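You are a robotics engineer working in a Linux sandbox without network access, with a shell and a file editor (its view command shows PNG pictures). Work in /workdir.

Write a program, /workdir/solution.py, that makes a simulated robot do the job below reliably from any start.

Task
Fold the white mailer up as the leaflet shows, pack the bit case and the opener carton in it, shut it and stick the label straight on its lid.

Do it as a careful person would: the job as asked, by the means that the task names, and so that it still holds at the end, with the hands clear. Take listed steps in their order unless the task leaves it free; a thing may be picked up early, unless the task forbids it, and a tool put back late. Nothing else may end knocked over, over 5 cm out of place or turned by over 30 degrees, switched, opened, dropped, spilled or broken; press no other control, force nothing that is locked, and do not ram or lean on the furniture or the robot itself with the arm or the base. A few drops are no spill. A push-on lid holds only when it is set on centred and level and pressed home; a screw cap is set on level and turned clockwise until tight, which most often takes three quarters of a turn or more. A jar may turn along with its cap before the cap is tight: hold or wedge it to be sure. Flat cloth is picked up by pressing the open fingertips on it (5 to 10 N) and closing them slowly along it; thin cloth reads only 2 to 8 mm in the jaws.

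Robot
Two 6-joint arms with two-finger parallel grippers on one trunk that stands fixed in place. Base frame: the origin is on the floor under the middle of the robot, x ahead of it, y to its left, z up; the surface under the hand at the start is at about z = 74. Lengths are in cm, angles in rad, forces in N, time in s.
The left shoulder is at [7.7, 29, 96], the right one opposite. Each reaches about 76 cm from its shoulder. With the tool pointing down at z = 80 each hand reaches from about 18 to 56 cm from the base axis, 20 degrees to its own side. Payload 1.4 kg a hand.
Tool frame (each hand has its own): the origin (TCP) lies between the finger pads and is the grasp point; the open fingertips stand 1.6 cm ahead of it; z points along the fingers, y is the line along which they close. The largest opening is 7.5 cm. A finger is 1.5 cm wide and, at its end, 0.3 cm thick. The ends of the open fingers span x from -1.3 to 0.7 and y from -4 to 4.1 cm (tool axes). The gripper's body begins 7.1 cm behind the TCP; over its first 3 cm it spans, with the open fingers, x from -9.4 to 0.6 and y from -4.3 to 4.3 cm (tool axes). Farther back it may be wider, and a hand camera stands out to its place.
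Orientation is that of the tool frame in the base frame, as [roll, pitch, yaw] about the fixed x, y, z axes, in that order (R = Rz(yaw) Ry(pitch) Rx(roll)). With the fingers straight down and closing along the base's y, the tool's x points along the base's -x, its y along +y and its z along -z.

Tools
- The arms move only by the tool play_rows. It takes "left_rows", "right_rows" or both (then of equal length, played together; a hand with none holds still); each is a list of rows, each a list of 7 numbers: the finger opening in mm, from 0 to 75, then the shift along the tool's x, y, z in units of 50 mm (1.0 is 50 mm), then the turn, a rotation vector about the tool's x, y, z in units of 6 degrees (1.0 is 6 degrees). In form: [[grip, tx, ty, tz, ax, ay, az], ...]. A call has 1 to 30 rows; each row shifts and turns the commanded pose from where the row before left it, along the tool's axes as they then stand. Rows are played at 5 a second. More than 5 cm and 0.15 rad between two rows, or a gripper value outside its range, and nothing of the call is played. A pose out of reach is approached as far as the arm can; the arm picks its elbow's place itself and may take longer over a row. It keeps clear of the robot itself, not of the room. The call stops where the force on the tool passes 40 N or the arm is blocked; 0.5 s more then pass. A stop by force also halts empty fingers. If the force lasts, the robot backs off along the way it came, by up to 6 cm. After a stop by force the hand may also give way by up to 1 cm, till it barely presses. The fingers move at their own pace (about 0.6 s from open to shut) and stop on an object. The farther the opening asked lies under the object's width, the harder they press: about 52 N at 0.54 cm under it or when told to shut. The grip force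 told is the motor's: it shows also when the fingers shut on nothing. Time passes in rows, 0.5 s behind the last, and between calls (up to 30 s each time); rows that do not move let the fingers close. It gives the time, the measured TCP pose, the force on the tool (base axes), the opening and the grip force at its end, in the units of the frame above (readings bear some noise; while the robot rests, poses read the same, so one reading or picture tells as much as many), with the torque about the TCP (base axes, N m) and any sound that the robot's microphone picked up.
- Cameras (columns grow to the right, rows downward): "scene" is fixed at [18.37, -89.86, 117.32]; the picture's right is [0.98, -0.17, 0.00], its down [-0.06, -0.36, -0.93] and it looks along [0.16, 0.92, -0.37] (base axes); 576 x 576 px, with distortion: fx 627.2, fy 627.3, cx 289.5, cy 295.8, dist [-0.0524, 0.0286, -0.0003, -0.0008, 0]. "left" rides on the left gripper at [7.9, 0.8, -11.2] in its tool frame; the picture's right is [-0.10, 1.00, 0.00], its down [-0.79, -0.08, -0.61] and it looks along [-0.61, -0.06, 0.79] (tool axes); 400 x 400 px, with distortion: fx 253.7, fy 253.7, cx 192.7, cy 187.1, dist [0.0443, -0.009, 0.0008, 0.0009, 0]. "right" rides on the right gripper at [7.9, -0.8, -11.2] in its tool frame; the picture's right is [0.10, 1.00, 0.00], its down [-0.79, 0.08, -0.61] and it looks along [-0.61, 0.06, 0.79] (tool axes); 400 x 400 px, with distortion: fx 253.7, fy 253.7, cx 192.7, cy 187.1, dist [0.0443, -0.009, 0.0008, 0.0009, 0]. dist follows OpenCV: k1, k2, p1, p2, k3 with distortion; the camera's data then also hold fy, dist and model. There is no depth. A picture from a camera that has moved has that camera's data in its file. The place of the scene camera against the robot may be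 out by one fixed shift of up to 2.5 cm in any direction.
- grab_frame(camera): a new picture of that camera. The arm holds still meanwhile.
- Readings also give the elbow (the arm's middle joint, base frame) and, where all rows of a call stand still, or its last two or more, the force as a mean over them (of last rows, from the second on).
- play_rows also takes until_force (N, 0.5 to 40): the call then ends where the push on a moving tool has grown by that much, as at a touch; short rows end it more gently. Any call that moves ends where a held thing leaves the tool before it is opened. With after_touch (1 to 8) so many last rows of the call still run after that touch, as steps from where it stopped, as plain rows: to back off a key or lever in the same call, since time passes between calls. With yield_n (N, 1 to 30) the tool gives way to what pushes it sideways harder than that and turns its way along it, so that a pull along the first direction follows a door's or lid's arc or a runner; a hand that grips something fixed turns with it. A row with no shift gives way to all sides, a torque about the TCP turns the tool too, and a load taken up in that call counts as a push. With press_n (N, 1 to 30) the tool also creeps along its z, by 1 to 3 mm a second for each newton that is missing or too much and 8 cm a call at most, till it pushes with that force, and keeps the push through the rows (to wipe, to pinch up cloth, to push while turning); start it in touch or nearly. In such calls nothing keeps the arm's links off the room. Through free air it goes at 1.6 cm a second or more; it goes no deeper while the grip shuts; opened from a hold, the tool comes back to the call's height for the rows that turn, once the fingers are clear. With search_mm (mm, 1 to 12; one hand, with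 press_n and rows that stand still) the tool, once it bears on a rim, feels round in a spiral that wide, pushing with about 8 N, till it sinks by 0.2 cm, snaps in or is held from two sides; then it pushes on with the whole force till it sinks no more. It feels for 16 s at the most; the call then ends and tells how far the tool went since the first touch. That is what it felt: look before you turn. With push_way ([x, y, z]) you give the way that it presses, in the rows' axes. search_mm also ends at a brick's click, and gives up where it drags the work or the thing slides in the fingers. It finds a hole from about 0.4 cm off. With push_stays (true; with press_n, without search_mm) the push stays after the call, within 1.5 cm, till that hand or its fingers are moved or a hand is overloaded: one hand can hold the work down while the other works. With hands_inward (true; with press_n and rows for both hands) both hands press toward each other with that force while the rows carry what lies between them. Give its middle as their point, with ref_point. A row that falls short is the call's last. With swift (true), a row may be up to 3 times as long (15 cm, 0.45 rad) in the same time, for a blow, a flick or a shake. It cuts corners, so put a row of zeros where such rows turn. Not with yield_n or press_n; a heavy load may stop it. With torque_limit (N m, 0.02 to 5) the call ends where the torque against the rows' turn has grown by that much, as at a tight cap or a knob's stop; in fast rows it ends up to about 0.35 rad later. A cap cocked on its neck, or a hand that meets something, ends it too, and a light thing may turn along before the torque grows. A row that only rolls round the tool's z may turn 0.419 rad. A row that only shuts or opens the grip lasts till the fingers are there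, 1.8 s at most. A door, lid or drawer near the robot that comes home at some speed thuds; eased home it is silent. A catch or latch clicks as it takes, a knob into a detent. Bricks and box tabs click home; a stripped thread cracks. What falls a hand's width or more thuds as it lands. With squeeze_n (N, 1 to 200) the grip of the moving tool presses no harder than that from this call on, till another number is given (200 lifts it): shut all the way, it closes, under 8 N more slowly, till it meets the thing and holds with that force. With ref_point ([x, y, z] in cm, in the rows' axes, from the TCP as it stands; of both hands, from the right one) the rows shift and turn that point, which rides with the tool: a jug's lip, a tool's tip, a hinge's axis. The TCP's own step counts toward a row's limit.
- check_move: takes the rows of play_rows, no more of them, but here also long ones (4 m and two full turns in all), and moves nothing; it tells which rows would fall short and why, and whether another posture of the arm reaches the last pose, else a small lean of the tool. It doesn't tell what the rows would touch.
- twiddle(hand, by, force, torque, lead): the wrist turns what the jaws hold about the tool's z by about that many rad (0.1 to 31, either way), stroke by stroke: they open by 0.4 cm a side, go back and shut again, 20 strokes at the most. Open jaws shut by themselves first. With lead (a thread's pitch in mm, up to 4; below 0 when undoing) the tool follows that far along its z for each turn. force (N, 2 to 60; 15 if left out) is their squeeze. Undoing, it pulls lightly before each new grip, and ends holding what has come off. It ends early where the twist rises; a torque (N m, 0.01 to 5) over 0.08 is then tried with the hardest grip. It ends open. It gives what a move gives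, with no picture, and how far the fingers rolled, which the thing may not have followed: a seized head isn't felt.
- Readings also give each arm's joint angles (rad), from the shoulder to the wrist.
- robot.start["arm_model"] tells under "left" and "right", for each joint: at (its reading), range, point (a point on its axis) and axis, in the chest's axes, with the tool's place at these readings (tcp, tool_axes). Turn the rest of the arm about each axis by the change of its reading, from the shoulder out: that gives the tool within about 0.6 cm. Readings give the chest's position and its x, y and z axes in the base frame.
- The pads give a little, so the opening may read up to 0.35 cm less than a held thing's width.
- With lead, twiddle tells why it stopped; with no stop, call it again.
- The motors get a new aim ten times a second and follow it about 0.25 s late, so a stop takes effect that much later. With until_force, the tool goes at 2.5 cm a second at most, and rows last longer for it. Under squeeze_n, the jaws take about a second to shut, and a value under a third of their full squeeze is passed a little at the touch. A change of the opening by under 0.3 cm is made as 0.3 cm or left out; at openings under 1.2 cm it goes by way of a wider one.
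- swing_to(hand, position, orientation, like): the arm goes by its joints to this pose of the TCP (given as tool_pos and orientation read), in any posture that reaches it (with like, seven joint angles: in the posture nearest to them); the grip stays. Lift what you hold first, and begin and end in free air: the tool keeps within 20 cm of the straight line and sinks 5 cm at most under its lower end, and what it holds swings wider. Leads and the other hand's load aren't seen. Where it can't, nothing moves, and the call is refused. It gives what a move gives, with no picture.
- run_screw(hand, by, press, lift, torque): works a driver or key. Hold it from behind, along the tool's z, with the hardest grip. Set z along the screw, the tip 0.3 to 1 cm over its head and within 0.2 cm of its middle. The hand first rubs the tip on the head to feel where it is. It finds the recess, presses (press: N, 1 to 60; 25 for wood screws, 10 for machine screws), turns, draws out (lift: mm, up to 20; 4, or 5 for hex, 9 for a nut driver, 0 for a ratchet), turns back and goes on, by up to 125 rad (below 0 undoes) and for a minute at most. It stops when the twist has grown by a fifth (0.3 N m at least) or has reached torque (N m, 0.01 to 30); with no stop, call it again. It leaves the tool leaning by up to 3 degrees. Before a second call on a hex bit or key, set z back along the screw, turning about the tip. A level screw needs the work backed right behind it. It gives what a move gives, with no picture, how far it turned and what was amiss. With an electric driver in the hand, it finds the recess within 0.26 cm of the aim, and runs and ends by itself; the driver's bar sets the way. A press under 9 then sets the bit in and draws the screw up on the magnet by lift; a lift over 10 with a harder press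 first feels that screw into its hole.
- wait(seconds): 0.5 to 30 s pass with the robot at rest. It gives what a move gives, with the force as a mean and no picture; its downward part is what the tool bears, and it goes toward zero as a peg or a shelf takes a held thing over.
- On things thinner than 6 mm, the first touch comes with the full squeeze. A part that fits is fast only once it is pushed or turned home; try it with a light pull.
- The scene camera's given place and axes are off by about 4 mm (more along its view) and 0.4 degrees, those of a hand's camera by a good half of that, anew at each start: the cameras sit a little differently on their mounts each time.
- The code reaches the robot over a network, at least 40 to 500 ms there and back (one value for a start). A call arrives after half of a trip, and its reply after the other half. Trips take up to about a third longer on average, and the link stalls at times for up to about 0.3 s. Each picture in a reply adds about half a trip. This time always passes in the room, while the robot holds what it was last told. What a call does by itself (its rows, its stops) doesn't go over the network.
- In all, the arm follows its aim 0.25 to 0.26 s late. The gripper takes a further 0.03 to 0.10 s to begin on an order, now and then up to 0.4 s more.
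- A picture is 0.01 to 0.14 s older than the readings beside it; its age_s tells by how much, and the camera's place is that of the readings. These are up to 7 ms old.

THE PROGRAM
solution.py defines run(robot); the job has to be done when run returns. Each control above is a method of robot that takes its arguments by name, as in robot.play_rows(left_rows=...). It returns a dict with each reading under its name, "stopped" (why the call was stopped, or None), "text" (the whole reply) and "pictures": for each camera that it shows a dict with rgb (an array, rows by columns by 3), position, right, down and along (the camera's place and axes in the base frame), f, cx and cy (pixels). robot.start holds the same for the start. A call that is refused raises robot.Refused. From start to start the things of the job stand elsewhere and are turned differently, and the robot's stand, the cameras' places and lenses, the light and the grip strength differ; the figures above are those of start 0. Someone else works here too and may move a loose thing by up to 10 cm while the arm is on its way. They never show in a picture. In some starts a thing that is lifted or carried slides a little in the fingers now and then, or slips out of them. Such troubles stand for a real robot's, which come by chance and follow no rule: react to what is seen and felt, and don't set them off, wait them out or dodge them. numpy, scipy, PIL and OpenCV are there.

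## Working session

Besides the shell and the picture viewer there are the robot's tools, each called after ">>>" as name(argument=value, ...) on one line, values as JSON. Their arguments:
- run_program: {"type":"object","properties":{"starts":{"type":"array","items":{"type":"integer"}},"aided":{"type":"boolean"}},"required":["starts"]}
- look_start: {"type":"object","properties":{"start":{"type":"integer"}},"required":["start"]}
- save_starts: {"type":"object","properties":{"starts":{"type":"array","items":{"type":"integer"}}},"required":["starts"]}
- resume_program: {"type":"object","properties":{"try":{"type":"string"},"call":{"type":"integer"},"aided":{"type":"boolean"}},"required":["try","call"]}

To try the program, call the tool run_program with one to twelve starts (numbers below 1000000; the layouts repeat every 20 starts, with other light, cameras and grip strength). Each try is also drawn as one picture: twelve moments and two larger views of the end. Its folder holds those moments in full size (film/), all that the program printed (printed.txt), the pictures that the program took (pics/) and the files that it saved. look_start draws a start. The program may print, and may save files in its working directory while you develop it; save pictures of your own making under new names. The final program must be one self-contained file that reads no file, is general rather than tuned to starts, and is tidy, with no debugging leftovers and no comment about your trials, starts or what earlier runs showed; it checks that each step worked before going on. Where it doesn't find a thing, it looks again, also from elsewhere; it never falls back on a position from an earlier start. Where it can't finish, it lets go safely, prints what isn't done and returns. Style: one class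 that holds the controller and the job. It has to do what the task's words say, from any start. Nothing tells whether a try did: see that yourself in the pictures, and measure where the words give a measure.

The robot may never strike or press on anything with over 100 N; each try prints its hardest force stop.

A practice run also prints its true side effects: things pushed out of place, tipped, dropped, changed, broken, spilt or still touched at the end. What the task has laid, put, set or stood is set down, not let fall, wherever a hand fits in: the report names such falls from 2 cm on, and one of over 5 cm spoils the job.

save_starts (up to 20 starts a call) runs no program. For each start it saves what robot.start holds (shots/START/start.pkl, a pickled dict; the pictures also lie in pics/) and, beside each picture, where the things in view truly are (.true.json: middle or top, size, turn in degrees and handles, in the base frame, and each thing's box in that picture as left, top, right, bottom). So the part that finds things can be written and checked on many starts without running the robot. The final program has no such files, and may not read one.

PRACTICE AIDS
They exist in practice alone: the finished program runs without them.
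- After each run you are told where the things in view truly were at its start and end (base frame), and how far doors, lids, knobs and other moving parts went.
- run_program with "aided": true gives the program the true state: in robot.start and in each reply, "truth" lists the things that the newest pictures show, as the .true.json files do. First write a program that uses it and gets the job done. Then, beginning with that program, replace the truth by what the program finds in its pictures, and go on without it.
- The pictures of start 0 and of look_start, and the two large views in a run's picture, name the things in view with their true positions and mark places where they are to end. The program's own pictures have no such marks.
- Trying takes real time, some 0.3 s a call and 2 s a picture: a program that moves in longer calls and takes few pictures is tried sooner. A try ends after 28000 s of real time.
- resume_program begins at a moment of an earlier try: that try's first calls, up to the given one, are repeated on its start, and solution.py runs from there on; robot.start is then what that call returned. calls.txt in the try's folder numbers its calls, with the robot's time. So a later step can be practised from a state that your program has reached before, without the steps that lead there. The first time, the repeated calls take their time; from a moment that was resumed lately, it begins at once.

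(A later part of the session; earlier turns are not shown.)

```bash
cd /workdir && sed -n 1,330p src/4_steps.py
```

```text
    # ------------------------------------------------------------ making room

    def item_grasp(self, item, target):
        """Tool axes, in the item's frame, and the target frame that leave the left arm most room to move."""
        choices = []
        for end, target_end, pitch in itertools.product((0, 180), (0, 180), (15, 30, 0, -12, 42)):
            axes, there = tool(end, pitch), target + vec(0, 0, target_end)
            room = min(self.slack(LEFT, [(z * EZ, axes) for z in (0.6, 9)], frame) for frame in (item, there))
            choices.append((min(room, 0.2) - abs(pitch - 15) / 600 + room / 50, axes, there))
        return max(choices, key=lambda choice: choice[0])[1:]

    def pick(self, name, target):
        """Grip the item and lift it a little. Returns the tool axes, and the target frame for that grip."""
        for _ in range(4):
            item = self.items[name] = self.find(LEFT, name, self.items.get(name))
            axes, there = self.item_grasp(item, target)
            self.fly(LEFT, (6 * EZ, axes), grip=75, frame=item)
            seen = spot(self.shoot(LEFT), name)
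            if seen and np.linalg.norm(seen[0][:2] - item[:2]) < 1.5 and abs(wrap(seen[0][2] - item[2], 180)) < 12:
                self.go(LEFT, (3.5 * EZ, axes), (0.7 * EZ, axes), step=1, frame=item)
                self.pinch(LEFT, f'the {name}', *SIZES[name][1] + vec(-0.5, 0.3), squeeze_n=ITEMS[name])
                self.carried = name, axes
                self.carry([(3.7 * EZ, axes)], item)
                return axes, there
        self.expect(False, f'the {name} does not stay where it is seen')

    def carry(self, ways, frame, step=2.5):
        """Move the held item; if it slips out, note where that was."""
        name = self.carried[0]
        self.go(LEFT, *ways, step=step, frame=frame, loaded=True)
        if not self.holds(LEFT, *SIZES[name][1] + vec(-0.5, 0.3)):
            self.items[name], self.carried = self.tip(LEFT, ORIGIN)[0] * (1, 1, 0), None
            self.expect(False, f'the {name} slipped from the fingers')

    def set_down(self, frame, level):
        name, axes = self.carried
        self.carry([((level + 0.55) * EZ, axes)], frame, step=1.2)
        self.set_grip(10 * self.opening(LEFT) + 10, LEFT, squeeze_n=200)
        self.items[name], self.carried = frame, None
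        self.go(LEFT, (10 * EZ, axes), free=True, frame=frame)

    def clear_table(self):
        """Set the things to be packed aside if they lie where the mailer will be folded."""
        def corners(name, frame):
            return to_base(frame, SIZES[name] * list(itertools.product((-.5, 0, .5), (-.5, .5), (0,))))[:, :2]

        places = self.items
        places.update({name: self.find(LEFT, name, places.get(name)) for name in ITEMS})
        for name, other in itertools.permutations(ITEMS):
            if corners(name, places[name])[:, 1].min() > 30:
                continue
            taken = np.vstack([corners(other, places[other]), to_base(self.box, RIM_POINTS)[:, :2]])
            sites = [vec(x, *site) for x in range(35, 56, 2) for site in ((35, 0), (39, 0), (43.5, 0), (38, 90))]
            site = max(sites, key=lambda site: min(np.linalg.norm(
                corners(name, site)[:, None] - taken, axis=2).min(), 3.8) - 0.03 * np.abs(site - (41, 34, 0)).sum())
            axes, site = self.pick(name, site)
            self.carry(self.swing(LEFT, (3.7 * EZ, axes), site), site)
            self.set_down(site, 0)

    def slide(self, target):
        """Slide the flat blank towards the target frame, with the fingertips of both hands on its side flaps."""
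        def touch(hand, part=0, z=0):
            point, axes = sided(hand, (3.5, 12, CARD + 0.3 + z), -60, 8, 0)
            return to_base(self.box + (target - self.box) * part, point) - TABLE * EZ, axes

        def dragged(hand):
            ways = [touch(hand, part) for part in np.linspace(0, 1.15, 6)]
            lead = (ways[-1][0] - ways[0][0]) / max(gap(ways[0], ways[-1])[0], 1)
            return [shifted(way, *1.5 * lead) for way in ways]

        self.both(lambda hand: self.swing(hand, touch(hand, z=6), ORIGIN) + [touch(hand, z=1.2)],
                  grip=0, step=4, free=True, frame=ORIGIN)
        self.both(lambda hand: [touch(hand)] * 6, frame=ORIGIN, press_n=3)
        self.both(dragged, step=1.2, frame=ORIGIN, press_n=3)
        self.box = target.copy()
        for hand in HANDS:
            self.rest(hand)
        self.both(lambda hand: [shifted(self.aim(hand), z=z) for z in (2, 7)], free=True)

    def centre(self):
        """Bring the flat blank square in front of the robot."""
        for _ in range(8):
            self.look_flat()
            if 29.5 < self.box[0] < 38 and abs(self.box[1]) < 2.5 and abs(self.box[2]) < 5:
                return
            self.slide(vec(np.clip(self.box[0] - 1.5, 31, 35), 0, 0))
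        self.expect(False, 'the flat mailer does not slide')

    # ------------------------------------------------------------ front and back walls

    def lift_wing(self):
        """Crease the left wing so that it stands clear of the table and a finger fits under it."""
        axes = tool(14, 25, -8)

        def finger(y, z):
            way = by_finger((vec(17.5, y, z), axes), np.sign(axes[1, 1]), 45)
            return way[0] + 0.6 * axes[:, 0] * np.sign(axes[2, 0]), axes

        self.fly(LEFT, finger(14.1, 8), finger(14.1, 1.2), grip=45)
        hold = vec(15.5, 2, 0.6), tool(20, 26, 34)
        self.press(RIGHT, self.swing(RIGHT, shifted(hold, -1.5, -2, 7)) + [hold], 18, grip=0, step=4)
        for radius in (2.8, 2.2, 1.7):
            self.go(LEFT, finger(14.1, -0.7), step=0.5)
            level = self.tip(LEFT)[0][2] - finger(14.1, 0)[0][2] + 0.12
            self.go(LEFT, finger(14.1, level), finger(8.15 + radius, level), step=0.5)
            self.go(LEFT, *[finger(4.4 + radius + 3.75 * cos(angle), level + 5.03 * sin(angle))
                            for angle in (1.5, 3, 4.5, 6, *np.linspace(8, 50, 7))], step=1.2)
            lifted = self.tip(LEFT)[0][1] - self.aim(LEFT)[0][1] > 1.1
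            self.go(LEFT, finger(14.8, 5))
            if lifted:
                break
            self.go(LEFT, finger(14.3, 1.2), free=True)
        self.expect(lifted, 'the wing slips off the finger')
        self.go(RIGHT, hold, shifted(hold, x=-2, z=5), free=True)
        self.folds['left wing'] = 14

    def raise_lid(self):
        """Slip a finger under the creased wing, swing lid and back wall upright and pinch the lid."""
        def under(x, y, z):
            return by_finger((vec(x, y, z), tool(22, 0, -68)), 1, 75)

        self.go(LEFT, (vec(17, 15, 8), self.aim(LEFT)[1]), under(15.5, 16, 5), under(15.5, 15, 1.5),
                grip=75, free=True)
        hold = vec(-3, -5.5, 0.65), tool(78, 41)
        self.press(RIGHT, [shifted(hold, z=5.5), hold], 22, grip=50)
        self.go(LEFT, under(15.5, 15, 0.3), under(17, 10.3, 0.3), step=0.7)
        self.go(LEFT, *[lid_lift(angle) for angle in (*np.linspace(6, 66, 11), 75, 85, 96)], step=2)
        for grip in (50, 25, 0):
            self.go(LEFT, lid_lift(96, grip), grip=grip)
        self.expect(self.holds(LEFT), 'the left hand missed the lid')
        self.go(LEFT, lid_pinch(98, 98, 7))
        self.go(RIGHT, shifted(hold, z=1), shifted(hold, -2, -6, 7.5), free=True)
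        self.folds.update({'back': 85, 'lid': 12, 'left wing': 6})

    def lid_angles(self):
        """The angles of the back wall and the lid from the table."""
        return self.folds['back'], self.folds['back'] + self.folds['lid']

    def take_lid(self, way):
        if gap(self.tip(LEFT), way)[0] > 3:
            self.fly(LEFT, shifted(way, y=11, z=2), grip=75)
        self.go(LEFT, way, step=1.5)
        self.pinch(LEFT, 'the lid')

    def drag_blank(self):
        """Take the blank by its upright lid to where it is folded; the floor trails behind the lid."""
        self.withdraw(RIGHT)
        target, trail = FIRST_PLACE + (-0.3, -0.3, 1), vec(4, 2.5, 3)
        for _ in range(3):
            self.box = target + trail
            self.go(LEFT, lid_pinch(98, 98, 2), step=1.5)
            self.expect(self.holds(LEFT), 'the lid slipped from the fingers')
            self.box = target.copy()
            self.withdraw(RIGHT)
            self.look({'back': (75, 85, 95), 'lid': (-10, 5, 20)})
            if (np.abs(self.box - target) < (0.8, 1.5, 4)).all():
                break
            trail += target - self.box

    def fold_back_wall(self):
        """Overbend the back wall so that it stays upright, and bend the lid back out of the way."""
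        if self.folds['back'] < 25:
            self.centre()
            self.lift_wing()
            self.raise_lid()
        else:
            back, lid = self.lid_angles()
            self.take_lid(lid_pinch(back, lid))
            self.go(LEFT, *[lid_pinch(*angles, 7) for angles in np.linspace((back, lid), (98, 98), 6)], step=1.5)
        self.drag_blank()
        self.go(LEFT, *[lid_pinch(angle, angle, 7) for angle in np.linspace(100, 137, 9)], step=1.5)
        self.folds.update(back=136, lid=2)
        self.look()
        self.expect(self.holds(LEFT) and abs(self.folds['back'] - 136) < 12, 'the back wall does not follow the lid')
        clear = vec(3, -14, 14), back_push(0)[1]
        self.fly(RIGHT, clear, back_push(136, off=4), grip=0, step=2.5)
        self.go(RIGHT, back_push(136), back_push(141, 12), step=1)
        self.move({LEFT: [lid_pinch(149, 137), lid_pinch(157, 135)], RIGHT: [back_push(149, 20), back_push(157, 28)]},
                  step=0.5)
        self.wait(2)
        self.go(LEFT, *[lid_pinch(154, lid) for lid in (127, 117, 107)], step=1)
        self.wait(4)
        self.go(LEFT, lid_pinch(154, 127))
        self.move({LEFT: [lid_pinch(147, 121, 3), lid_pinch(139, 115, 7)],
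                   RIGHT: [back_push(149, 14), back_push(141, 8)]}, step=0.5)
        self.go(RIGHT, back_push(138, off=4), clear, free=True)
        self.go(LEFT, *[lid_pinch(angle, angle - 24, 4) for angle in np.linspace(134, 96, 8)], step=2)
        self.go(LEFT, lid_pinch(96, 72), grip=50)
        self.folds.update({'back': 95, 'lid': -30, 'left wing': 10, 'left back ear': -42, 'right back ear': -42})
        self.withdraw(RIGHT)
        self.look()
        self.expect(self.folds['back'] > 84 and self.folds['lid'] < -12, 'the back wall springs back')

    def raise_front_wall(self):
        """Lift the blank by its lid to get a finger under the front wall, and turn that wall upright."""
        back = self.folds['back']
        lid = back + self.folds['lid'] + 5

        def held(lift):
            return shifted(lid_pinch(back, lid), z=lift)

        def wall(angle, force=0, radius=3.3):
            return front_pinch(angle, force, radius, pitch=26, y=-5)

        def scoop(x, z):
            return vec(x, -5, z) + 3.75 * slope(46), wall(44)[1]

        self.take_lid(held(0))
        self.fly(RIGHT, (vec(-9, -9, 12), wall(70)[1]), scoop(-12.4, 3), scoop(-12.4, 0.9), grip=75, step=2.5)
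        self.go(LEFT, held(3), held(6.8), step=1.5)
        self.go(RIGHT, scoop(-9.3, 0.9), step=1)
        self.go(LEFT, held(0.8), step=1.2)
        for grip in (50, 25, 0):
            self.go(RIGHT, blend(wall(44)[:2], scoop(-9.3, 0.9), grip / 75), grip=grip)
        self.expect(self.holds(RIGHT), 'the right hand missed the front wall')
        self.go(LEFT, held(0.3), grip=45)
        self.go(RIGHT, wall(50, 6), *[wall(angle, 10) for angle in (60, 75, 90)], step=1.5)
        self.go(LEFT, shifted(held(0), y=9, z=3), free=True)
        self.folds['front'] = 87
        self.withdraw(LEFT)
        self.box[0] += 1.5
        self.look()

    def fold_front_wall(self):
        """Overbend the front wall while the left hand holds the floor down, and keep hold of that wall."""
        if self.folds['front'] < 38:
            self.raise_front_wall()
        hold = vec(2.6, 5.5, 0.65), tool(-90, 32, 8)
        self.fly(LEFT, shifted(hold, -2.6, 9.5, 9.5), shifted(hold, z=2.5), grip=0, step=2.5)
        self.press(LEFT, [hold], 23)
        if self.holds(RIGHT):
            self.go(RIGHT, front_pinch(88, 0, 3.8, 26, -5))
            self.set_grip(20, RIGHT)
            self.go(RIGHT, front_pinch(72, 0, 4.5, 26, -5), free=True)
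        self.go(RIGHT, front_pinch(60, 0, 8, 26, -5), free=True)
        self.go(RIGHT, front_push(30, radius=7.5), front_push(30), grip=0, free=True)
        self.go(RIGHT, *[front_push(angle) for angle in np.linspace(50, 138, 9)],
                front_push(146, 14), front_push(156, 27), step=1.5)
        self.wait(6)
        self.go(RIGHT, *[front_push(angle) for angle in np.linspace(142, 72, 8)])
        self.folds.update({'front': 92, 'left front ear': -38, 'right front ear': -38})
        self.go(RIGHT, front_pinch(75, radius=8.5), free=True)
        self.take_front_wall()
        self.go(LEFT, shifted(hold, z=1), shifted(hold, -1.6, 0.5, 8.5), shifted(hold, -2, 10, 12), free=True)

    def take_front_wall(self):
        angle = self.folds['front']
        self.fly(RIGHT, front_pinch(angle, radius=8.5), step=2.5)
        self.set_grip(35, RIGHT)
        self.go(RIGHT, front_pinch(angle), step=1.5)
        self.pinch(RIGHT, 'the front wall')
        self.go(RIGHT, front_pinch(92, 10))

    # ------------------------------------------------------------ side walls

    def fold_ears(self, hand):
        """Overbend the two ears on this hand's side, so that they stay turned in."""
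        def back(angle, turned=None):
            turned = angle if turned is None else turned
            axes = sided(hand, ORIGIN, np.interp(turned, [-50, 30, 100], [0, 12, 35]),
                         np.interp(turned, [-50, 100], [5, -8]), -58)[1]
            return ear_point(hand, 'back', angle, 83), axes

        def front(angle, turned=None):
            roll = np.interp(angle if turned is None else turned, [110, 150], [0, -15])
            return ear_point(hand, 'front', angle, 90), sided(hand, ORIGIN, -75, 50, roll)[1]

        side = SIDE[hand]
        self.fly(hand, *[sided(hand, point, 0, 5, -58) for point in ((9, 20, 9), (11, 15, 2.4), (10.8, 11.6, 2.2))],
                 grip=0, step=2.5)
        self.go(hand, *[back(angle) for angle in np.linspace(-30, 158, 11)], step=1.2)
        self.wait(4)
        self.go(hand, *[back(angle, 100) for angle in (130, 105, 80, 60)], shifted(back(60, 100), y=4 * side, z=3),
                step=1.5, free=True)
        self.go(hand, sided(hand, (-3, 20, 11), -30, 30, -25), shifted(front(-58), -2, 4 * side, 3),
                shifted(front(-58), x=-1), free=True)
        self.go(hand, *[front(angle) for angle in np.linspace(-40, 158, 11)], step=1.2)
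        self.wait(4)
        self.go(hand, *[front(angle, 0) for angle in (130, 105, 80, 60)], shifted(front(60), y=4 * side, z=4),
                step=1.5, free=True)
        self.folds.update({f'{hand} front ear': 85, f'{hand} back ear': 87})

    def raise_flap(self, hand):
        """The other hand lifts the box for a moment, so that a finger gets under the long side flap."""
        holder = OTHER[hand]
        if holder == RIGHT:
            up = front_pinch(80, 6), front_pinch(62), shifted(front_pinch(62), z=3.5)
            down = front_pinch(64), front_pinch(90, 15)
        else:
            up, down = (side_pinch(LEFT), side_pinch(LEFT, 6.5)), (side_pinch(LEFT), side_pinch(LEFT, force=15))
        self.fly(hand, flap_push(hand, 24, 9, 0, -30), flap_push(hand, 25, 3, 0, -50), flap_push(hand, 24.5, 1, 0, -50),
                 grip=0, step=2.5)
        self.go(holder, *up)
        self.go(hand, flap_push(hand, 20.3, 0.9, 0, -50), step=1)
        self.go(holder, *down, step=1)
        self.go(hand, flap_push(hand, 19.8, 1.8, 0, -48), step=1.2)
        self.folds.update({f'{hand} outer': 6, f'{hand} top': 6, f'{hand} inner': 5})
        self.look()
        self.expect(self.holds(holder, most=1.3), 'the mailer slipped from the fingers')
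        self.expect(placed_height(self.folds, f'{hand} inner') > 1, 'the finger did not get under the side flap')
        self.go(hand, *[flap_push(hand, *place) for place in (
            (19, 3, 5, -42), (17.8, 4.8, 18, -36), (15.8, 6.8, 30, -30), (13, 8.7, 33, -25))], step=1.2)

    def roll_flap(self, hand):
        """Roll the flap over the ears into a double wall and press its tabs into the floor's slots."""
        self.go(hand, flap_push(hand, 12, 9, 33, -20, 65, x=-1), grip=65, step=1.2)
        self.go(hand, *[flap_push(hand, y, z, 33, roll, 65, x=-1) for y, z, roll in (
            (10, 9.7, -15), (7.5, 9.7, -20), (5.3, 8.6, -22), (4, 7, -22))], step=1.2)
        for inner, outer in (((4, 5.8), (9.8, 4.3)), ((4.6, 4.2), (9.7, 3.7)), ((5.2, 3.2), (9.8, 3.3)),
                             ((6, 2.4), (9.8, 2.8)), ((6.8, 2.3), (9.8, 2.6))):
            way, grip = astride(hand, inner, outer)
            self.go(hand, way, grip=grip, step=0.5)
        self.go(hand, side_pinch(hand, 2.4, y=8.6, roll=5), grip=0)
        self.go(hand, side_pinch(hand, 2.4, y=8.8), side_pinch(hand, 2.4, roll=-4), side_pinch(hand, 2.4), step=0.1)
        self.clicks = 0
        for squeeze, depth, force in ((14, 1, 14), (22, 0.4, 20), (32, 0.2, 26)):
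            self.set_grip(0, hand, squeeze_n=squeeze)
            self.go(hand, side_pinch(hand, 2.4 - depth, force=force), step=0.3)
            self.go(hand, side_pinch(hand, self.tip(hand)[0][2]))
            self.set_grip(12, hand, squeeze_n=200)
            if self.clicks >= 2:
                break
            self.go(hand, side_pinch(hand, 2.6), step=0.5)
        self.set_grip(35, hand)
        self.go(hand, side_pinch(hand, 10.5), free=True)
        self.folds.update({f'{hand} {name}': angle for name, angle in (
            ('outer', 90), ('top', 81), ('inner', 98), ('front ear', 89), ('back ear', 89))})

    def fold_side(self, hand):
        ears = {f'{hand} {wall} ear': (-40, 0, 45, 85) for wall in ('front', 'back')}
```

```bash
cd /workdir && sed -n 330,625p src/4_steps.py
```

```text
        ears = {f'{hand} {wall} ear': (-40, 0, 45, 85) for wall in ('front', 'back')}
        if self.folds[f'{hand} outer'] < 80:
            (self.hold_by_front if hand == LEFT else self.hold_by_side)()
            self.withdraw(hand)
            self.look()
            if min(self.folds[ear] for ear in ears) < 65:
                self.fold_ears(hand)
                self.withdraw(hand)
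                self.look(ears)
                self.expect(min(self.folds[ear] for ear in ears) > 55, f'the {hand} ears spring back')
            self.raise_flap(hand)
            self.roll_flap(hand)
            self.withdraw(hand)
            self.look(side_doubts(hand))
        self.expect(self.folds[f'{hand} outer'] > 80, f'the {hand} side wall does not lock')

    def hold_by_front(self):
        """The right hand, pinching the front wall, puts the box in its first place and holds it down."""
        if not self.holds(RIGHT):
            self.take_front_wall()
        self.go(RIGHT, front_pinch(92, 1))
        self.box = FIRST_PLACE + (1, 0, 0)
        self.go(RIGHT, front_pinch(92, 1), front_pinch(92, 15), step=1)

    def hold_by_side(self, target=SECOND_PLACE):
        """The left hand, pinching the side wall, takes the box to the target frame and holds it down."""
        if not self.holds(LEFT, 0.6, 1.3):
            self.fly(LEFT, side_pinch(LEFT, 11), side_pinch(LEFT, 8), grip=35)
            self.go(LEFT, side_pinch(LEFT))
            self.pinch(LEFT, 'the side wall', 0.6, 1.3)
        if self.holds(RIGHT):
            self.go(RIGHT, front_pinch(90), grip=30)
            self.go(RIGHT, front_pinch(90, radius=9), (vec(-8, -16, 14), tool(45, 20)), free=True)
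        elif target[1] < self.box[1]:
            self.fly(RIGHT, sided(RIGHT, *PARKED), frame=target)
        self.go(LEFT, side_pinch(LEFT, 3.6))
        self.box = target.copy()
        self.go(LEFT, side_pinch(LEFT, 3.6), side_pinch(LEFT), side_pinch(LEFT, force=12), step=2)
        self.expect(self.holds(LEFT, 0.6, 1.3), 'the side wall slipped from the fingers')

    # ------------------------------------------------------------ tuck flap, packing, wings, shutting

    def crease_tuck(self):
        self.withdraw(RIGHT, to=PARKED)
        self.hold_by_side(TUCK_PLACE)
        self.withdraw(RIGHT)
        self.look()
        back, lid = self.lid_angles()
        self.fly(RIGHT, tuck_pinch(back, lid, 32, 4, -16), tuck_pinch(back, lid, 32, y=-11), grip=75, step=2.5)
        self.go(RIGHT, tuck_pinch(back, lid, 32), step=1.5)
        self.pinch(RIGHT, 'the tuck flap')
        self.go(RIGHT, *[tuck_pinch(back, lid + (47 - lid) * part, 32 + 78 * part) for part in np.linspace(0.1, 1, 10)])
        self.wait(3)
        self.go(RIGHT, *[tuck_pinch(back, 47 + (lid - 47) * part, 110 - 48 * part) for part in np.linspace(0.2, 1, 5)])
        self.set_grip(30, RIGHT)
        self.go(RIGHT, tuck_pinch(back, lid, 62, 5, -12), free=True)
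        self.folds['tuck'] = 58
        self.withdraw(RIGHT)
        self.look({'tuck': (0, 20, 40, 60)})
        self.expect(self.folds['tuck'] > 45, 'the tuck flap springs back')

    def stand_box(self):
        """Leave the box standing in its last place, with both hands free to look at it."""
        self.withdraw(*[hand for hand in HANDS if not self.holds(hand, most=1.3)])
        if not self.holds(LEFT, most=1.3):
            self.look()
        if self.holds(LEFT, most=1.3) or (np.abs(self.box - LAST_PLACE) > (2.5, 3.5, 10)).any():
            self.hold_by_side(LAST_PLACE)
            self.go(LEFT, side_pinch(LEFT))
            self.set_grip(35, LEFT)
            self.go(LEFT, side_pinch(LEFT, 11), free=True)
            self.withdraw(*HANDS)
            self.look()

    def pack(self, name, level):
        self.stand_box()
        self.withdraw(RIGHT, to=PARKED)
        inside_box, axes = vec(*to_base(self.box, 0.3 * EX)[:2], self.box[2] - 90), tool(90, 15)
        if np.linalg.norm(self.items[name][:2] - self.box[:2]) > 7:
            axes, inside_box = self.pick(name, inside_box)
            beside = to_frame(inside_box, to_base(self.box, (-2, 20.5, 3.7))), axes
            self.carry([*self.swing(LEFT, beside, inside_box), shifted(beside, z=6), (9.7 * EZ, axes)], inside_box)
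            self.set_down(inside_box, level)
        else:
            self.fly(LEFT, (12 * EZ, axes), grip=75, frame=inside_box)
        seen = spot(self.shoot(LEFT), name)
        self.go(LEFT, shifted(self.aim(LEFT), x=-1, y=18), step=4, free=True)
        if not seen or np.linalg.norm(seen[0][:2] - self.box[:2]) > 5:
            self.items[name] = vec(*to_base(self.box, 20 * EY)[:2], 0)
            self.expect(False, f'the {name} is not in the box')

    def crease_wings(self):
        """Pinch both wings and twist each in turn, while the other hand steadies the lid."""
        back, lid = self.lid_angles()

        def wing(hand, angle, **offsets):
            return wing_pinch(hand, back, lid, angle, **offsets)

        self.both(lambda hand: self.swing(hand, wing(hand, 28, aside=3.5, along=11)) + [wing(hand, 28, aside=2)],
                  grip=75)
        self.both(lambda hand: [wing(hand, 28), wing(hand, 35)], step=1.2)
        self.set_grip(0, LEFT, RIGHT)
        self.expect(self.holds(LEFT) and self.holds(RIGHT), 'a hand missed its wing')
        self.move({LEFT: [wing(LEFT, angle) for angle in np.linspace(45, 120, 9)], RIGHT: [wing(RIGHT, 40)]})
        self.wait(3)
        self.move({LEFT: [wing(LEFT, angle) for angle in np.linspace(110, 45, 8)],
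                   RIGHT: [wing(RIGHT, angle) for angle in np.linspace(40, 120, 9)]})
        self.wait(3)
        self.move({LEFT: [wing(LEFT, angle) for angle in np.linspace(50, 65, 6)],
                   RIGHT: [wing(RIGHT, angle) for angle in np.linspace(110, 65, 6)]})
        self.set_grip(30, LEFT, RIGHT)
        self.both(lambda hand: [wing(hand, 65, depth=8), wing(hand, 50, depth=10)], free=True)
        self.folds.update({'left wing': 62, 'right wing': 62})

    def flatten_wings(self):
        """Clamp both wings against the lid, so that they stay at a right angle, and crease the lid forwards."""
        back, lid = self.lid_angles()

        def clamp(places, grip=None, **options):
            ways = {hand: [wing_clamp(hand, back, *place, grip) for place in places] for hand in HANDS}
            self.both(lambda hand: [way for way, _ in ways[hand]], grip=ways[LEFT][-1][1], **options)

        clamp([(lid, 11.5, 3.5)], 55)
        clamp([(lid, 8.5, 3.5), (lid, 6.1, 3.3)], 55, step=1)
        for y, over in ((5.6, 2.8), (5, 2), (4.6, 1.3)):
            clamp([(lid, y, over)], step=0.5)
        for first, last in ((lid + 8, 85), (93, 110), (115, 135)):
            clamp([(angle, 4.6, 1.3) for angle in np.linspace(first, last, 4)])
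        self.wait(4)
        clamp([(130, 5.8, 2.8), (120, 8, 3.2), (115, 10, 3.2)], 40, step=1.2)
        self.both(lambda hand: [shifted(self.aim(hand), y=SIDE[hand], z=5)], free=True)
        self.folds.update({'back': 87, 'lid': 16, 'left wing': 95, 'right wing': 95})

    def fold_wings(self):
        wings = {f'{hand} wing': (10, 40, 65, 95) for hand in HANDS}
        self.stand_box()
        if min(self.folds[wing] for wing in wings) < 45:
            self.crease_wings()
            self.look()
        self.flatten_wings()
        self.withdraw(*HANDS)
        self.look(wings)
        self.expect(min(self.folds[wing] for wing in wings) > 83, 'the wings spring back')

    def lower_lid(self):
        """Lower the lid with the left hand while the right steers the tuck flap in behind the front wall."""
        back, lid = 88, self.lid_angles()[1]
        tuck = self.folds['tuck']
        start = tuck_push(back, lid, tuck, 1.2)
        self.move({LEFT: self.swing(LEFT, (vec(10, 12, 14), tool(-90, 45))) + [lid_push(back, lid, off=2.5)],
                   RIGHT: self.swing(RIGHT, shifted(start, y=-14, z=1)) + [shifted(start, y=-4, z=2)]},
                  grip=0, free=True)
        if lid < 128:
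            self.go(RIGHT, shifted(start, z=0.7), *[tuck_push(back, angle, tuck + 0.35 * (angle - lid), 1.2)
                                                    for angle in np.linspace(lid, 126, 5)], step=1)
            self.go(LEFT, lid_push(back, 122, off=2), lid_push(back, 122), lid_push(back, 128), step=0.8)
            self.move({LEFT: [lid_push(back, angle) for angle in (132, 136, 140)],
                       RIGHT: [tuck_push(back, angle, tuck + 8, 1.2) for angle in (130, 132, 134)]}, step=0.8)
        else:
            self.go(LEFT, lid_push(back, 140), step=0.8)
        self.go(RIGHT, tuck_push(back, 136, tuck - 12, 2.5), tuck_push(back, 139, tuck - 10),
                *[tuck_push(back, 139, angle) for angle in np.linspace(tuck, 116, 6)], step=0.7)
        for angle, bend, radius in ((143, 116, 3.8), (148, 116, 3.6), (153, 114, 3.3), (157, 110, 3)):
            self.move({LEFT: [lid_push(back, angle + 3.5)], RIGHT: [tuck_push(back, angle, bend, radius)]}, step=0.5)
        self.go(RIGHT, shifted(self.aim(RIGHT), x=-2, z=0.6), (vec(-8, -8, 12), self.aim(RIGHT)[1]), step=1)
        self.go(LEFT, *[lid_push(back, angle) for angle in (167, 174, 180)], lid_push(back, 180, 15), step=0.5)
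        self.wait(6)
        self.go(LEFT, *[lid_push(back, angle) for angle in (180, 170, 160, 130)], step=0.7)
        self.folds.update({'back': 89, 'lid': 92, 'tuck': 88, 'left wing': 90, 'right wing': 90})

    def shut(self):
        if self.folds['lid'] < 82:
            self.lower_lid()
            self.withdraw(*HANDS)
            self.look(LID_DOUBTS)
        self.expect(self.folds['lid'] > 82, 'the lid does not stay shut')

    # ------------------------------------------------------------ the label

    def label_way(self, axes, height):
        """The grip on the label's near end, this high over the lid, with the far end lying in its place."""
        free_length = SIZES['label'][0] - LABEL_GRIP
        x = SIZES['label'][0] / 2 - np.sqrt(free_length ** 2 - min(height, 4) ** 2)
        return vec(x, -1.75, LID_TOP + height), axes

    def label_grasp(self, label):
        """The tool axes, in the label's frame, that leave the right arm most room both to peel and to lay it."""
        def room(choice):
            axes, grip = label_axes(*choice), vec(LABEL_GRIP - SIZES['label'][0] / 2, 0, LABEL_HEIGHT)
            peel = [(grip + offset, axes) for offset in ((-4, 0, 4), (-4, 0, 0.8), ORIGIN, (1, 0, 8))]
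            lay = [self.label_way(axes, 7), self.label_way(axes, 0.7), shifted(self.label_way(axes, 1.2), x=-3, z=4)]
            return min(self.slack(RIGHT, peel, label), self.slack(RIGHT, lay, self.box), 0.2) - choice[0] / 500

        return label_axes(*max(itertools.product(range(25, 61, 5), range(10, 56, 5)), key=room))

    def peel_label(self, label, axes):
        grip = vec(LABEL_GRIP - SIZES['label'][0] / 2, 0, LABEL_HEIGHT), axes
        self.fly(RIGHT, shifted(grip, x=-4, z=4), shifted(grip, x=-4, z=0.8), grip=30, frame=label)
        self.go(RIGHT, shifted(grip, x=-2, z=0.3), grip, step=0.8, frame=label)
        self.set_grip(0, RIGHT)
        self.go(RIGHT, *[shifted(grip, x=x, z=z) for x, z in ((0, 1), (0.3, 2.5), (0.8, 4.5), (1, 7), (0, 9))],
                step=0.6, frame=label)

    def stick_label(self, axes):
        """Lay the label down from its far end, hold that end, let go and rub the label flat."""
        def rub(x, y=-1.75, z=0, force=0):
            return pushing((vec(x, y, LID_TOP + 0.4 + z), tool(-90, 40)), force)

        self.fly(RIGHT, self.label_way(axes, 8), step=2.5)
        self.go(RIGHT, *[self.label_way(axes, height) for height in (4.2, 3.4, 2.4, 1.4, 0.7)], step=0.5)
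        self.fly(LEFT, rub(3, 8, 5), rub(2.8, z=2), grip=0)
        self.go(LEFT, rub(2.8), rub(2.8, force=6), step=0.6)
        release = self.label_way(axes, 1.2)
        self.go(RIGHT, release, grip=12)
        self.go(RIGHT, shifted(release, x=-3, z=0.6), step=0.5)
        self.go(RIGHT, shifted(release, x=-3, z=4), free=True)
        self.withdraw(RIGHT)
        for y in (-1.75, 0, -3.5):
            self.go(LEFT, rub(2.8, y, z=0.6), rub(2.8, y), rub(2.8, y, force=6), rub(-3.3, y, force=6),
                    rub(-3.3, y), rub(-3.3, y, z=0.8), step=1)
        self.go(LEFT, rub(-3, z=3), rub(0, 10, 8), free=True)

    def label(self):
        label = self.find(RIGHT, 'label')
        axes = self.label_grasp(label)
        self.peel_label(label, axes)
        self.stick_label(axes)
        self.withdraw(LEFT)

    # ------------------------------------------------------------ the whole job

    def prepare(self):
        self.find_blank()
        self.survey(WIDE_STATIONS)

    def square_blank(self):
        self.centre()
        self.survey(CLOSE_STATIONS)

    def steps(self):
        """Each step's name, its method, and the angles at which a failed attempt may leave its folds."""
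        return [
            ('find the mailer', self.prepare, None),
            ('make room', self.clear_table, None),
            ('square the mailer', self.square_blank, None),
            ('fold the back wall', self.fold_back_wall, {'back': range(0, 110, 12), 'lid': range(-30, 31, 15)}),
            ('fold the front wall', self.fold_front_wall, {'front': range(0, 110, 12)}),
            ('fold the left side', lambda: self.fold_side(LEFT), side_doubts(LEFT)),
            ('fold the right side', lambda: self.fold_side(RIGHT), side_doubts(RIGHT)),
            ('crease the tuck flap', self.crease_tuck, {'tuck': range(0, 70, 15)}),
            ('pack the bit case', lambda: self.pack('bit case', CARD), {}),
            ('pack the opener carton', lambda: self.pack('opener carton', CARD + SIZES['bit case'][2]), {}),
            ('fold the wings', self.fold_wings,
             {'lid': range(-30, 31, 15), **{f'{hand} wing': (10, 40, 65, 95) for hand in HANDS}}),
            ('shut the lid', self.shut, LID_DOUBTS),
            ('stick the label on', self.label, {})]

    def let_go(self):
        """Put back what is being carried and take both hands off the work."""
        if self.carried:
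            name, axes = self.carried
            self.carry([shifted(self.tip(LEFT), z=10 - self.tip(LEFT)[0][2])], self.box)
            self.carry(self.swing(LEFT, (10 * EZ, axes), self.items[name]), self.items[name])
            self.set_down(self.items[name], 0)
        for hand in HANDS:
            self.back_out(hand)

    def attempt(self, name, *actions):
        try:
            for action in actions:
                action()
        except (RuntimeError, self.robot.Refused) as trouble:
            print(f'Trying to {name}: {trouble}.')
            return False
        return True

    def complete(self, name, step, doubts):
        """Do a step; after a failure, let go, see how things stand and take it up again."""
        def review():
            if doubts is not None:
                self.withdraw(*HANDS)
                self.look(doubts)

        return self.attempt(name, step) or any(self.attempt(name, self.let_go, review, step) for _ in range(3))

    def run(self):
        steps = self.steps()
        while steps and self.complete(*steps[0]):
            del steps[0]
        if steps:
            any(self.attempt('let go', self.let_go) for _ in range(3))
            print('Not done: ' + ', '.join(name for name, *_ in steps) + '.')


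def run(robot):
    MailerJob(robot).run()
```

```bash
cd /workdir && cat src/2_vision.py
```

```text
# ---------------------------------------------------------------- pictures
# A shot is a picture's dict with the camera's place ('eye', 'axes') and maps of 'hue', 'green' and 'light',
# all three measured from the table's wood.

def project(shot, points):
    local = (points - shot['eye']) @ shot['axes']
    depth = np.maximum(local[..., 2], 1e-3)
    x, y = np.clip(local[..., 0] / depth, -2, 2), np.clip(local[..., 1] / depth, -2, 2)
    k1, k2, p1, p2, k3 = shot['dist']
    r2 = x * x + y * y
    radial = 1 + r2 * (k1 + r2 * (k2 + r2 * k3))
    return np.stack([shot['f'] * (x * radial + 2 * p1 * x * y + p2 * (r2 + 2 * x * x)) + shot['cx'],
                     shot['fy'] * (y * radial + 2 * p2 * x * y + p1 * (r2 + 2 * y * y)) + shot['cy']], -1)


def top_view(shot, image, xs, ys, height):
    """The image laid on a level plane; rows follow xs and columns ys. Unseen places are 0."""
    points = np.stack([*np.meshgrid(xs, ys, indexing='ij'), np.full((len(xs), len(ys)), TABLE + height)], -1)
    pixels = project(shot, points).astype(np.float32)
    return cv2.remap(image.astype(np.float32), pixels[..., 0], pixels[..., 1], cv2.INTER_LINEAR)


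def sample(image, pixels):
    return map_coordinates(image, [pixels[..., 1], pixels[..., 0]], order=1, cval=np.nan)


def shades(rgb):
    """Blueness, greenness and brightness, all logarithmic. Card is bluer than the table's wood."""
    smooth = cv2.GaussianBlur(rgb.astype(np.float32), (0, 0), 0.7) + 2
    return np.log(smooth[..., 2] / smooth[..., 0]), np.log(smooth[..., 1] / smooth[..., 0]), np.log(smooth.mean(2))


def wood_hue(shot, hue):
    """The hue of the table top, or None if too little of the table is in view."""
    xs, ys = np.arange(25, 60, 0.5), np.arange(-45, 45, 0.5)
    lit = top_view(shot, shot['light'], xs, ys, 0) > np.log(45)
    hues = top_view(shot, hue, xs, ys, 0)[lit]
    if len(hues) < 1000:
        return None
    return float(np.median(hues[hues < np.percentile(hues, 10) + 0.2]))


def card_votes(shot):
    """+1 where the picture shows card, -1 where it shows wood."""
    wood = (np.abs(shot['hue']) < 0.2) & (shot['light'] > -0.9)
    return ((shot['hue'] > 0.28) & (shot['light'] > -0.15)).astype(np.float32) - wood


def match_blank(shots, guess, span, turn):
    """The frame near the guess in which the flat blank best covers the card seen, and the cm² that agree."""
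    cell, half = 0.4, 32
    offsets = np.arange(-half - span, half + span, cell)
    votes = sum(top_view(shot, card_votes(shot), guess[0] + offsets, guess[1] + offsets, CARD) for shot in shots)
    best = (-np.inf, None)
    for yaw in guess[2] + np.arange(-turn, turn + 1, 2.0):
        blank = np.zeros((round(2 * half / cell),) * 2, np.uint8)
        for *_, outline in PANELS.values():
            corners = (outline @ rot_z(yaw)[:2, :2].T + half) / cell
            cv2.fillPoly(blank, [np.round(corners[:, ::-1] * 8).astype(np.int32)], 1, shift=3)
        template = 2 * blank.astype(np.float32) - cv2.dilate(blank, np.ones((11, 11), np.uint8))
        scores = cv2.matchTemplate(np.clip(votes, -1, 1), template, cv2.TM_CCORR) * cell ** 2
        row, column = np.unravel_index(scores.argmax(), scores.shape)
        if scores[row, column] > best[0]:
            best = scores[row, column], vec(guess[0] + row * cell - span, guess[1] + column * cell - span, yaw)
    return best[1], best[0]


def disc(size):
    return cv2.getStructuringElement(cv2.MORPH_ELLIPSE, (size, size))


def patches(shot, mask, height, trim, bridge):
    """Frame, length and width of each patch that the mask makes on a level plane.

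    Spurs under `trim` mm are cut off, and pieces less than `bridge` mm apart count as one.
    """
    xs, ys = np.arange(16, 72, 0.1), np.arange(-62, 62, 0.1)
    image = (top_view(shot, mask, xs, ys, height) > 0.5).astype(np.uint8)
    image = cv2.morphologyEx(image, cv2.MORPH_CLOSE, disc(9))
    cv2.fillPoly(image, cv2.findContours(image, cv2.RETR_EXTERNAL, cv2.CHAIN_APPROX_SIMPLE)[0], 1)
    image = cv2.morphologyEx(image, cv2.MORPH_OPEN, disc(trim))
    groups = cv2.connectedComponents(cv2.dilate(image, np.ones((bridge, bridge), np.uint8)))[1] * image
    found = []
    for group in np.flatnonzero(np.bincount(groups.ravel())[1:] > 500) + 1:
        (column, row), (wide, high), angle = cv2.minAreaRect(cv2.findNonZero((groups == group).astype(np.uint8)))
        frame = vec(xs[0] + row / 10, ys[0] + column / 10, wrap(90 * (wide > high) - angle, 180))
        found.append((frame, vec(max(wide, high), min(wide, high)) / 10 + 0.1))
    return found


def spot(shot, name):
    """The frame in which the shot shows the thing, and by how much its size there is off; None if unseen."""
    size = SIZES[name]
    if name == 'label':
        found = [patch for patch in patches(shot, (shot['hue'] > 0.2) & (shot['light'] > 0), LABEL_HEIGHT, 13, 1)
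                 if (top_view(shot, np.abs(shot['light'] + 2) < 1.5, *(patch[0][:2, None] + np.arange(-7, 8)),
                              LABEL_HEIGHT) > 0.5).mean() > 0.2]
    else:
        mask = shot['green'] > 0.4 if name == 'bit case' else shot['green'] < -0.27
        found = patches(shot, mask & (shot['light'] > -1.8), size[2] / 2, 3, 45)
    return min(((frame, max(*(size[:2] - seen), *(seen - size[:2]) / (1 + size[2]))) for frame, seen in found),
               key=lambda choice: choice[1], default=None)


# ---------------------------------------------------------------- fitting the mailer's edges to pictures
# A state gives the box frame ('x', 'y', 'yaw') and the angle of each panel that is folded.

def borders(outline):
    """Start, direction, length and outward normal of each side of a clockwise outline."""
    sides = np.roll(outline, -1, 0) - outline
    lengths = np.linalg.norm(sides, axis=1)
    directions = sides / lengths[:, None]
    return outline, directions, lengths, directions[:, ::-1] * (-1, 1)


def inside(outline, points):
    starts, _, _, normals = borders(outline)
    return (points @ normals.T <= (starts * normals).sum(1)).all(1)


def rim_samples():
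    """Points along the panels' borders in the flat blank: place, outward normal, panel, cut edge or crease."""
    rows = []
    for index, (*_, outline) in enumerate(PANELS.values()):
        for start, direction, length, normal in zip(*borders(outline)):
            count = int(length / 0.55) if length > 1 else 0
            rows += [(*(start + direction * length * (i + 0.5) / count), *normal, index) for i in range(count)]
    rows = np.array([row for row in rows if row[0] > -11.5 or abs(row[1]) > 1.4])
    beyond = rows[:, :2] + 0.1 * rows[:, 2:4]
    cut = ~np.any([inside(outline, beyond) for *_, outline in PANELS.values()], axis=0)
    return (np.c_[rows[:, :2], np.full(len(rows), CARD / 2)], np.c_[rows[:, 2:4], np.zeros(len(rows))],
            rows[:, 4].astype(int), cut)


RIM_POINTS, RIM_NORMALS, RIM_PANEL, RIM_CUT = rim_samples()


def frame_of(state):
    return vec(state['x'], state['y'], state['yaw'])


def placed_panels(state):
    """Turns and shifts from the flat blank to the base frame, in the order of PANELS."""
    turn, poses = rot_z(state['yaw']), panel_poses(state).values()
    return np.array([turn @ pose[0] for pose in poses]), to_base(frame_of(state), [pose[1] for pose in poses])


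def first_card(placed, eye, points):
    """How far along the line from the eye to each point the first panel is met (1 at the point)."""
    nearest = np.full(len(points), np.inf)
    for (*_, outline), turn, shift in zip(PANELS.values(), *placed):
        start, rays = (eye - shift) @ turn, (points - eye) @ turn
        part = (CARD / 2 - start[2]) / np.where(np.abs(rays[:, 2]) < 1e-9, 1e-9, rays[:, 2])
        met = (part > 0) & inside(outline, start[:2] + part[:, None] * rays[:, :2])
        nearest = np.where(met, np.minimum(nearest, part), nearest)
    return nearest


def visible_rim(state, shot):
    """The rim samples where the shot should show card ending: points, outward normals and panels."""
    placed = turns, shifts = placed_panels(state)
    turn = turns[RIM_PANEL]
    middles = np.einsum('nij,nj->ni', turn, RIM_POINTS) + shifts[RIM_PANEL]
    normals = np.einsum('nij,nj->ni', turn, RIM_NORMALS)
    sights = shot['eye'] - middles
    distances = np.linalg.norm(sights, axis=1)
    sights /= distances[:, None]
    facing = (turn[:, :, 2] * sights).sum(1)
    points = middles + turn[:, :, 2] * np.sign(facing)[:, None] * CARD / 2
    across = normals - sights * (normals * sights).sum(1)[:, None]
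    across /= np.linalg.norm(across, axis=1)[:, None]
    unhidden = first_card(placed, shot['eye'], points - 0.1 * across) > 1 - 0.15 / distances
    outermost = np.isinf(first_card(placed, shot['eye'], points + 0.4 * across))
    edge_shows = RIM_CUT & ((normals * sights).sum(1) * CARD * shot['f'] / distances > 0.8)
    keep = unhidden & (outermost | edge_shows) & (np.abs(facing) > 0.12)
    return points[keep], normals[keep], np.cross(turn[:, :, 2], normals)[keep], RIM_PANEL[keep]


def image_normals(shot, points, normals, tangents):
    """Pixels of the points, and the unit vectors that lead straight out over the edge in the picture."""
    pixels = project(shot, points)
    along = project(shot, points + 0.05 * tangents) - pixels
    out = along[:, ::-1] * (1, -1) / np.maximum(np.linalg.norm(along, axis=1), 1e-9)[:, None]
    return pixels, out * np.sign(((project(shot, points + 0.05 * normals) - pixels) * out).sum(1))[:, None]


def find_edges(shot, pixels, out, reach):
    """How far out from each pixel card ends, within reach; NaN where no such edge is seen."""
    offsets = np.arange(-reach - 2, reach + 2.1, 0.25)
    along = out[:, ::-1] * (1, -1)
    lines = pixels[:, None, None] + offsets[:, None, None] * out[:, None, None] \
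        + vec(-1, 0, 1)[:, None] * along[:, None, None]
    hue, light = sample(shot['hue'], lines).mean(2), sample(shot['light'], lines).mean(2)
    drop = hue[:, 4:-12] - hue[:, 12:-4] + 0.5 * np.abs(light[:, 4:-12] - light[:, 12:-4])
    card = (hue[:, :-16] > 0.15) & (light[:, :-16] > -0.7)
    ends = (hue[:, :-16] - np.minimum(hue[:, 12:-4], hue[:, 16:]) > 0.1) & (light[:, 16:] > -1.2)
    peaks = (drop >= np.roll(drop, 1, 1)) & (drop > np.roll(drop, -1, 1)) & (drop > 0.1)
    peaks[:, [0, -1]] = False
    merit = np.where(card & ends & peaks, np.minimum(drop, 0.3) * (1 - 0.5 * np.abs(offsets[8:-8]) / reach), 0)
    return np.where(merit.max(1) > 0, offsets[8:-8][merit.argmax(1)], np.nan)


def levers(state, names, points, panels):
    """How each point moves per unit of each named value of the state."""
    turns, shifts = placed_panels(state)
    order = list(PANELS)
    moves = []
    for name in names:
        if name in ('x', 'y'):
            moves.append(np.tile(EX if name == 'x' else EY, (len(points), 1)))
        elif name == 'yaw':
            moves.append(np.radians(np.cross(EZ, points - to_base(frame_of(state), ORIGIN))))
        else:
            index, (_, point, direction, _) = order.index(name), PANELS[name]
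            carried = np.isin(panels, [order.index(panel) for panel in borne_by(name)])
            crease = turns[index] @ point + shifts[index]
            moves.append(np.radians(np.cross(turns[index] @ direction, points - crease)) * carried[:, None])
    return np.reshape(moves, (len(names), len(points), 3))


def borne_by(name):
    return [name] + [panel for child in PANELS if PANELS[child][0] == name for panel in borne_by(child)]


def fit_edges(shots, state, prior, spreads, camera_spread, reaches):
    """Adjust the values named in spreads, and the shots' cameras, till the mailer's rim lies on the edges seen.

    Returns the state, its covariance (the named values, then shift and turn of each camera)
    and, for each sample that found an edge, how many pixels it is left off by.
    """
    state, names = dict(state), list(spreads)
    sigma = np.r_[[spreads[name] for name in names], np.tile(np.repeat(camera_spread, 3), len(shots))]
    moved = np.r_[[state[name] - prior[name] for name in names], np.zeros(6 * len(shots))]
    for reach in reaches:
        slopes, misses = [], []
        for number, shot in enumerate(shots):
            points, normals, tangents, panels = visible_rim(state, shot)
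            pixels, out = image_normals(shot, points, normals, tangents)
            miss = find_edges(shot, pixels, out, reach)
            found = np.isfinite(miss)
            points, pixels, out = points[found], pixels[found], out[found]
            gradient = np.stack([((project(shot, points + 0.01 * axis) - pixels) * out).sum(1) / 0.01
                                 for axis in np.eye(3)], 1)
            block, first = np.zeros((len(points), len(sigma))), len(names) + 6 * number
            block[:, :len(names)] = (levers(state, names, points, panels[found]) * gradient).sum(2).T
            block[:, first:first + 6] = np.c_[-gradient, np.cross(gradient, points - shot['eye'])]
            slopes.append(block)
            misses.append(miss[found])
        slopes, misses, step = np.vstack(slopes), np.concatenate(misses), np.zeros(len(sigma))
        for _ in range(5):
            weights = 1 / (1 + ((misses - slopes @ step) / max(0.6, reach / 4)) ** 2)
            normal = slopes.T @ (slopes * weights[:, None]) + np.diag(sigma ** -2)
            step = np.linalg.solve(normal, slopes.T @ (weights * misses) - moved / sigma ** 2)
        moved += step
        for name, change in zip(names, step):
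            state[name] += change
        for shot, change in zip(shots, step[len(names):].reshape(-1, 6)):
            shot['eye'], shot['axes'] = shot['eye'] + change[:3], rotation(change[3:]) @ shot['axes']
    return state, np.linalg.inv(normal), misses - slopes @ step


def flat_state(frame):
    return dict(dict.fromkeys(PANELS, 0.0), x=frame[0], y=frame[1], yaw=frame[2])


def mailer_corners(state):
    turns, shifts = placed_panels(state)
    return [outline @ turn[:, :2].T + shift for (*_, outline), turn, shift in zip(PANELS.values(), turns, shifts)]


def table_votes(shot):
    """A small picture that is +1 where card hides the table and -1 where wood is seen."""
    rows, columns = np.indices(shot['hue'].shape)
    rays = np.stack([columns - shot['cx'], rows - shot['cy'], np.full(rows.shape, shot['f'])], -1) @ shot['axes'].T
    ground = shot['eye'] + rays * (TABLE - shot['eye'][2]) / np.minimum(rays[..., 2:], -1e-3)
    card = (np.abs(ground[..., :2] - (39, 0)) < (18, 50)).all(2) & (shot['hue'] > 0.15) & (shot['light'] > -0.7)
    wood = (np.abs(shot['hue'] + 0.06) < 0.16) & (shot['light'] > -1)
    return cv2.resize(card.astype(np.float32) - wood, None, fx=0.25, fy=0.25, interpolation=cv2.INTER_AREA)


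def match_outline(shots, prior, spreads, doubts):
    """The state in which the mailer covers most card and least wood, and how much of what it covers is wood."""
    corners = np.vstack(mailer_corners(prior))
    views = [(shot, table_votes(shot)) for shot in shots if ((corners - shot['eye']) @ shot['axes'][:, 2]).min() > 5]
    cuts = np.cumsum([len(outline) for *_, outline in PANELS.values()])[:-1]

    def covered(state):
        points, found = np.vstack(mailer_corners(state)), []
        for shot, votes in views:
            mask = np.zeros(votes.shape, np.uint8)
            for outline in np.split((4 * project(shot, points) - 6).astype(np.int32), cuts):
                cv2.fillConvexPoly(mask, outline, 1, shift=4)
            found.append(votes[mask > 0])
        return np.concatenate(found)

    def merit(state):
        return covered(state).sum() - 8 * sum(np.log1p(((state[name] - prior[name]) / spread) ** 2)
                                              for name, spread in spreads.items())

    def best_of(state, choices):
        others = [dict(state, **dict(zip(choices, values))) for values in itertools.product(*choices.values())]
        return max([state] + others, key=merit)

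    shifts = np.arange(-9, 10, 3)
    best = best_of(prior, {'x': prior['x'] + shifts, 'y': prior['y'] + shifts, 'yaw': prior['yaw'] + vec(-15, 0, 15)})
    for scale in (2, 1, 1, 0.5, 0.5, 0.25, 0.25):
        if scale >= 1:
            best = best_of(best, doubts)
        for name, spread in spreads.items():
            best = best_of(best, {name: best[name] + scale * spread * vec(-2, -1, 1, 2)})
    return best, (covered(best) < 0).mean()


def fit_mailer(shots, prior, doubts):
    """The state that the shots show, or None if they are unclear. Doubts lists far angles that folds may have."""
    def loose(name):
        locked = prior.get(name.split()[0] + ' inner', 0) > 90 and 'wing' not in name
        return name in doubts or (prior[name] and not locked)

    spreads = {'x': 1, 'y': 1, 'yaw': 2.5, **{name: 6 for name in PANELS if loose(name)}}
    rough, wood = match_outline(shots, prior, spreads, doubts)
    prior = {name: rough[name] if name in ('x', 'y', 'yaw') or abs(rough[name] - value) > 15 else value
             for name, value in prior.items()}
    state, _, misses = fit_edges(shots, rough, prior, spreads, (0.15, 0.005), (8, 5, 3, 2))
    return state if wood < 0.12 and (np.abs(misses) < 0.7).sum() > max(60, 0.55 * len(misses)) else None


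def locate_camera(shot, guess):
    """The camera's place and axes in the flat blank's frame, and their covariance; None if the fit is poor."""
    frame, _ = match_blank([shot], guess, 12, 12)
    shot = dict(shot, eye=to_frame(frame, shot['eye']) + TABLE * EZ, axes=rot_z(-frame[2]) @ shot['axes'])
    state = flat_state(ORIGIN)
    _, covariance, misses = fit_edges([shot], state, state, {}, (3, 0.15), (12, 8, 5, 3, 2, 2))
    if (np.abs(misses) < 0.7).sum() < max(40, 0.7 * len(misses)):
        return None
    return shot['eye'] - TABLE * EZ, shot['axes'], covariance


# ---------------------------------------------------------------- calibration

SCENE_SPREAD = np.r_[[1.5] * 3, [0.01] * 3]
POSE_SCATTER = np.diag(np.r_[[0.07] * 3, [0.003] * 3] ** 2)


def camera_pose(mount, errors):
    """Place and axes of a camera, from its mount as read with a picture and the errors of what carries it."""
    if mount['camera'] == 'scene':
        return mount['eye'] + errors[:3], rotation(errors[3:]) @ mount['axes']
    tcp, axes = true_pose(mount['camera'], mount['joints'], mount['torques'], errors)
    return tcp + axes @ (mount['eye'] + errors[6:9]), axes @ rotation(errors[9:12]) @ mount['axes']


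def calibrate(sightings, errors, frames):
    """The errors of the arms and cameras, and the blank's frames, that best explain the sightings.

    A sighting is (mount, index of the frame, result of locate_camera). Also returns each one's misfit.
    """
    spreads = {LEFT: ERROR_SPREAD, RIGHT: ERROR_SPREAD, 'scene': SCENE_SPREAD}
    sigma = np.concatenate(list(spreads.values()))
    cuts = np.cumsum([len(spread) for spread in spreads.values()])
    whiteners = [np.linalg.inv(np.linalg.cholesky(seen[2] + POSE_SCATTER)) for *_, seen in sightings]

    def unpack(x):
        return dict(zip(spreads, np.split(x[:cuts[-1]] * sigma, cuts))), x[cuts[-1]:].reshape(-1, 3)

    def misfits(x):
        errors, frames = unpack(x)
        rows = []
        for (mount, index, seen), whitener in zip(sightings, whiteners):
            eye, axes = camera_pose(mount, errors[mount['camera']])
            turn = rotation_vector(rot_z(-frames[index][2]) @ axes @ seen[1].T)
            rows.append(whitener @ np.r_[to_frame(frames[index], eye) - seen[0], turn])
        return np.array(rows)

    x = np.r_[np.concatenate([errors[camera] for camera in spreads]) / sigma, np.ravel(frames)]
    pull = np.diag(np.r_[np.ones(cuts[-1]), np.full(3 * len(frames), 1e-3)])
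    centre = np.r_[np.zeros(cuts[-1]), np.ravel(frames)]
    for _ in range(3):
        start, base = x, misfits(x)
        slopes = np.stack([(misfits(x + 1e-3 * unit) - base) / 1e-3 for unit in np.eye(len(x))], -1)
        weights = np.ones(len(base))
        for _ in range(10):
            weighted = (slopes * weights[:, None, None]).reshape(-1, len(x)).T
            x = start - np.linalg.solve(weighted @ slopes.reshape(-1, len(x)) + pull,
                                        weighted @ base.ravel() + pull @ (start - centre))
            misfit = np.linalg.norm(base + slopes @ (x - start), axis=1)
            weights = 1 / (1 + (misfit / 5) ** 2) ** 2
    return *unpack(x), misfit
```

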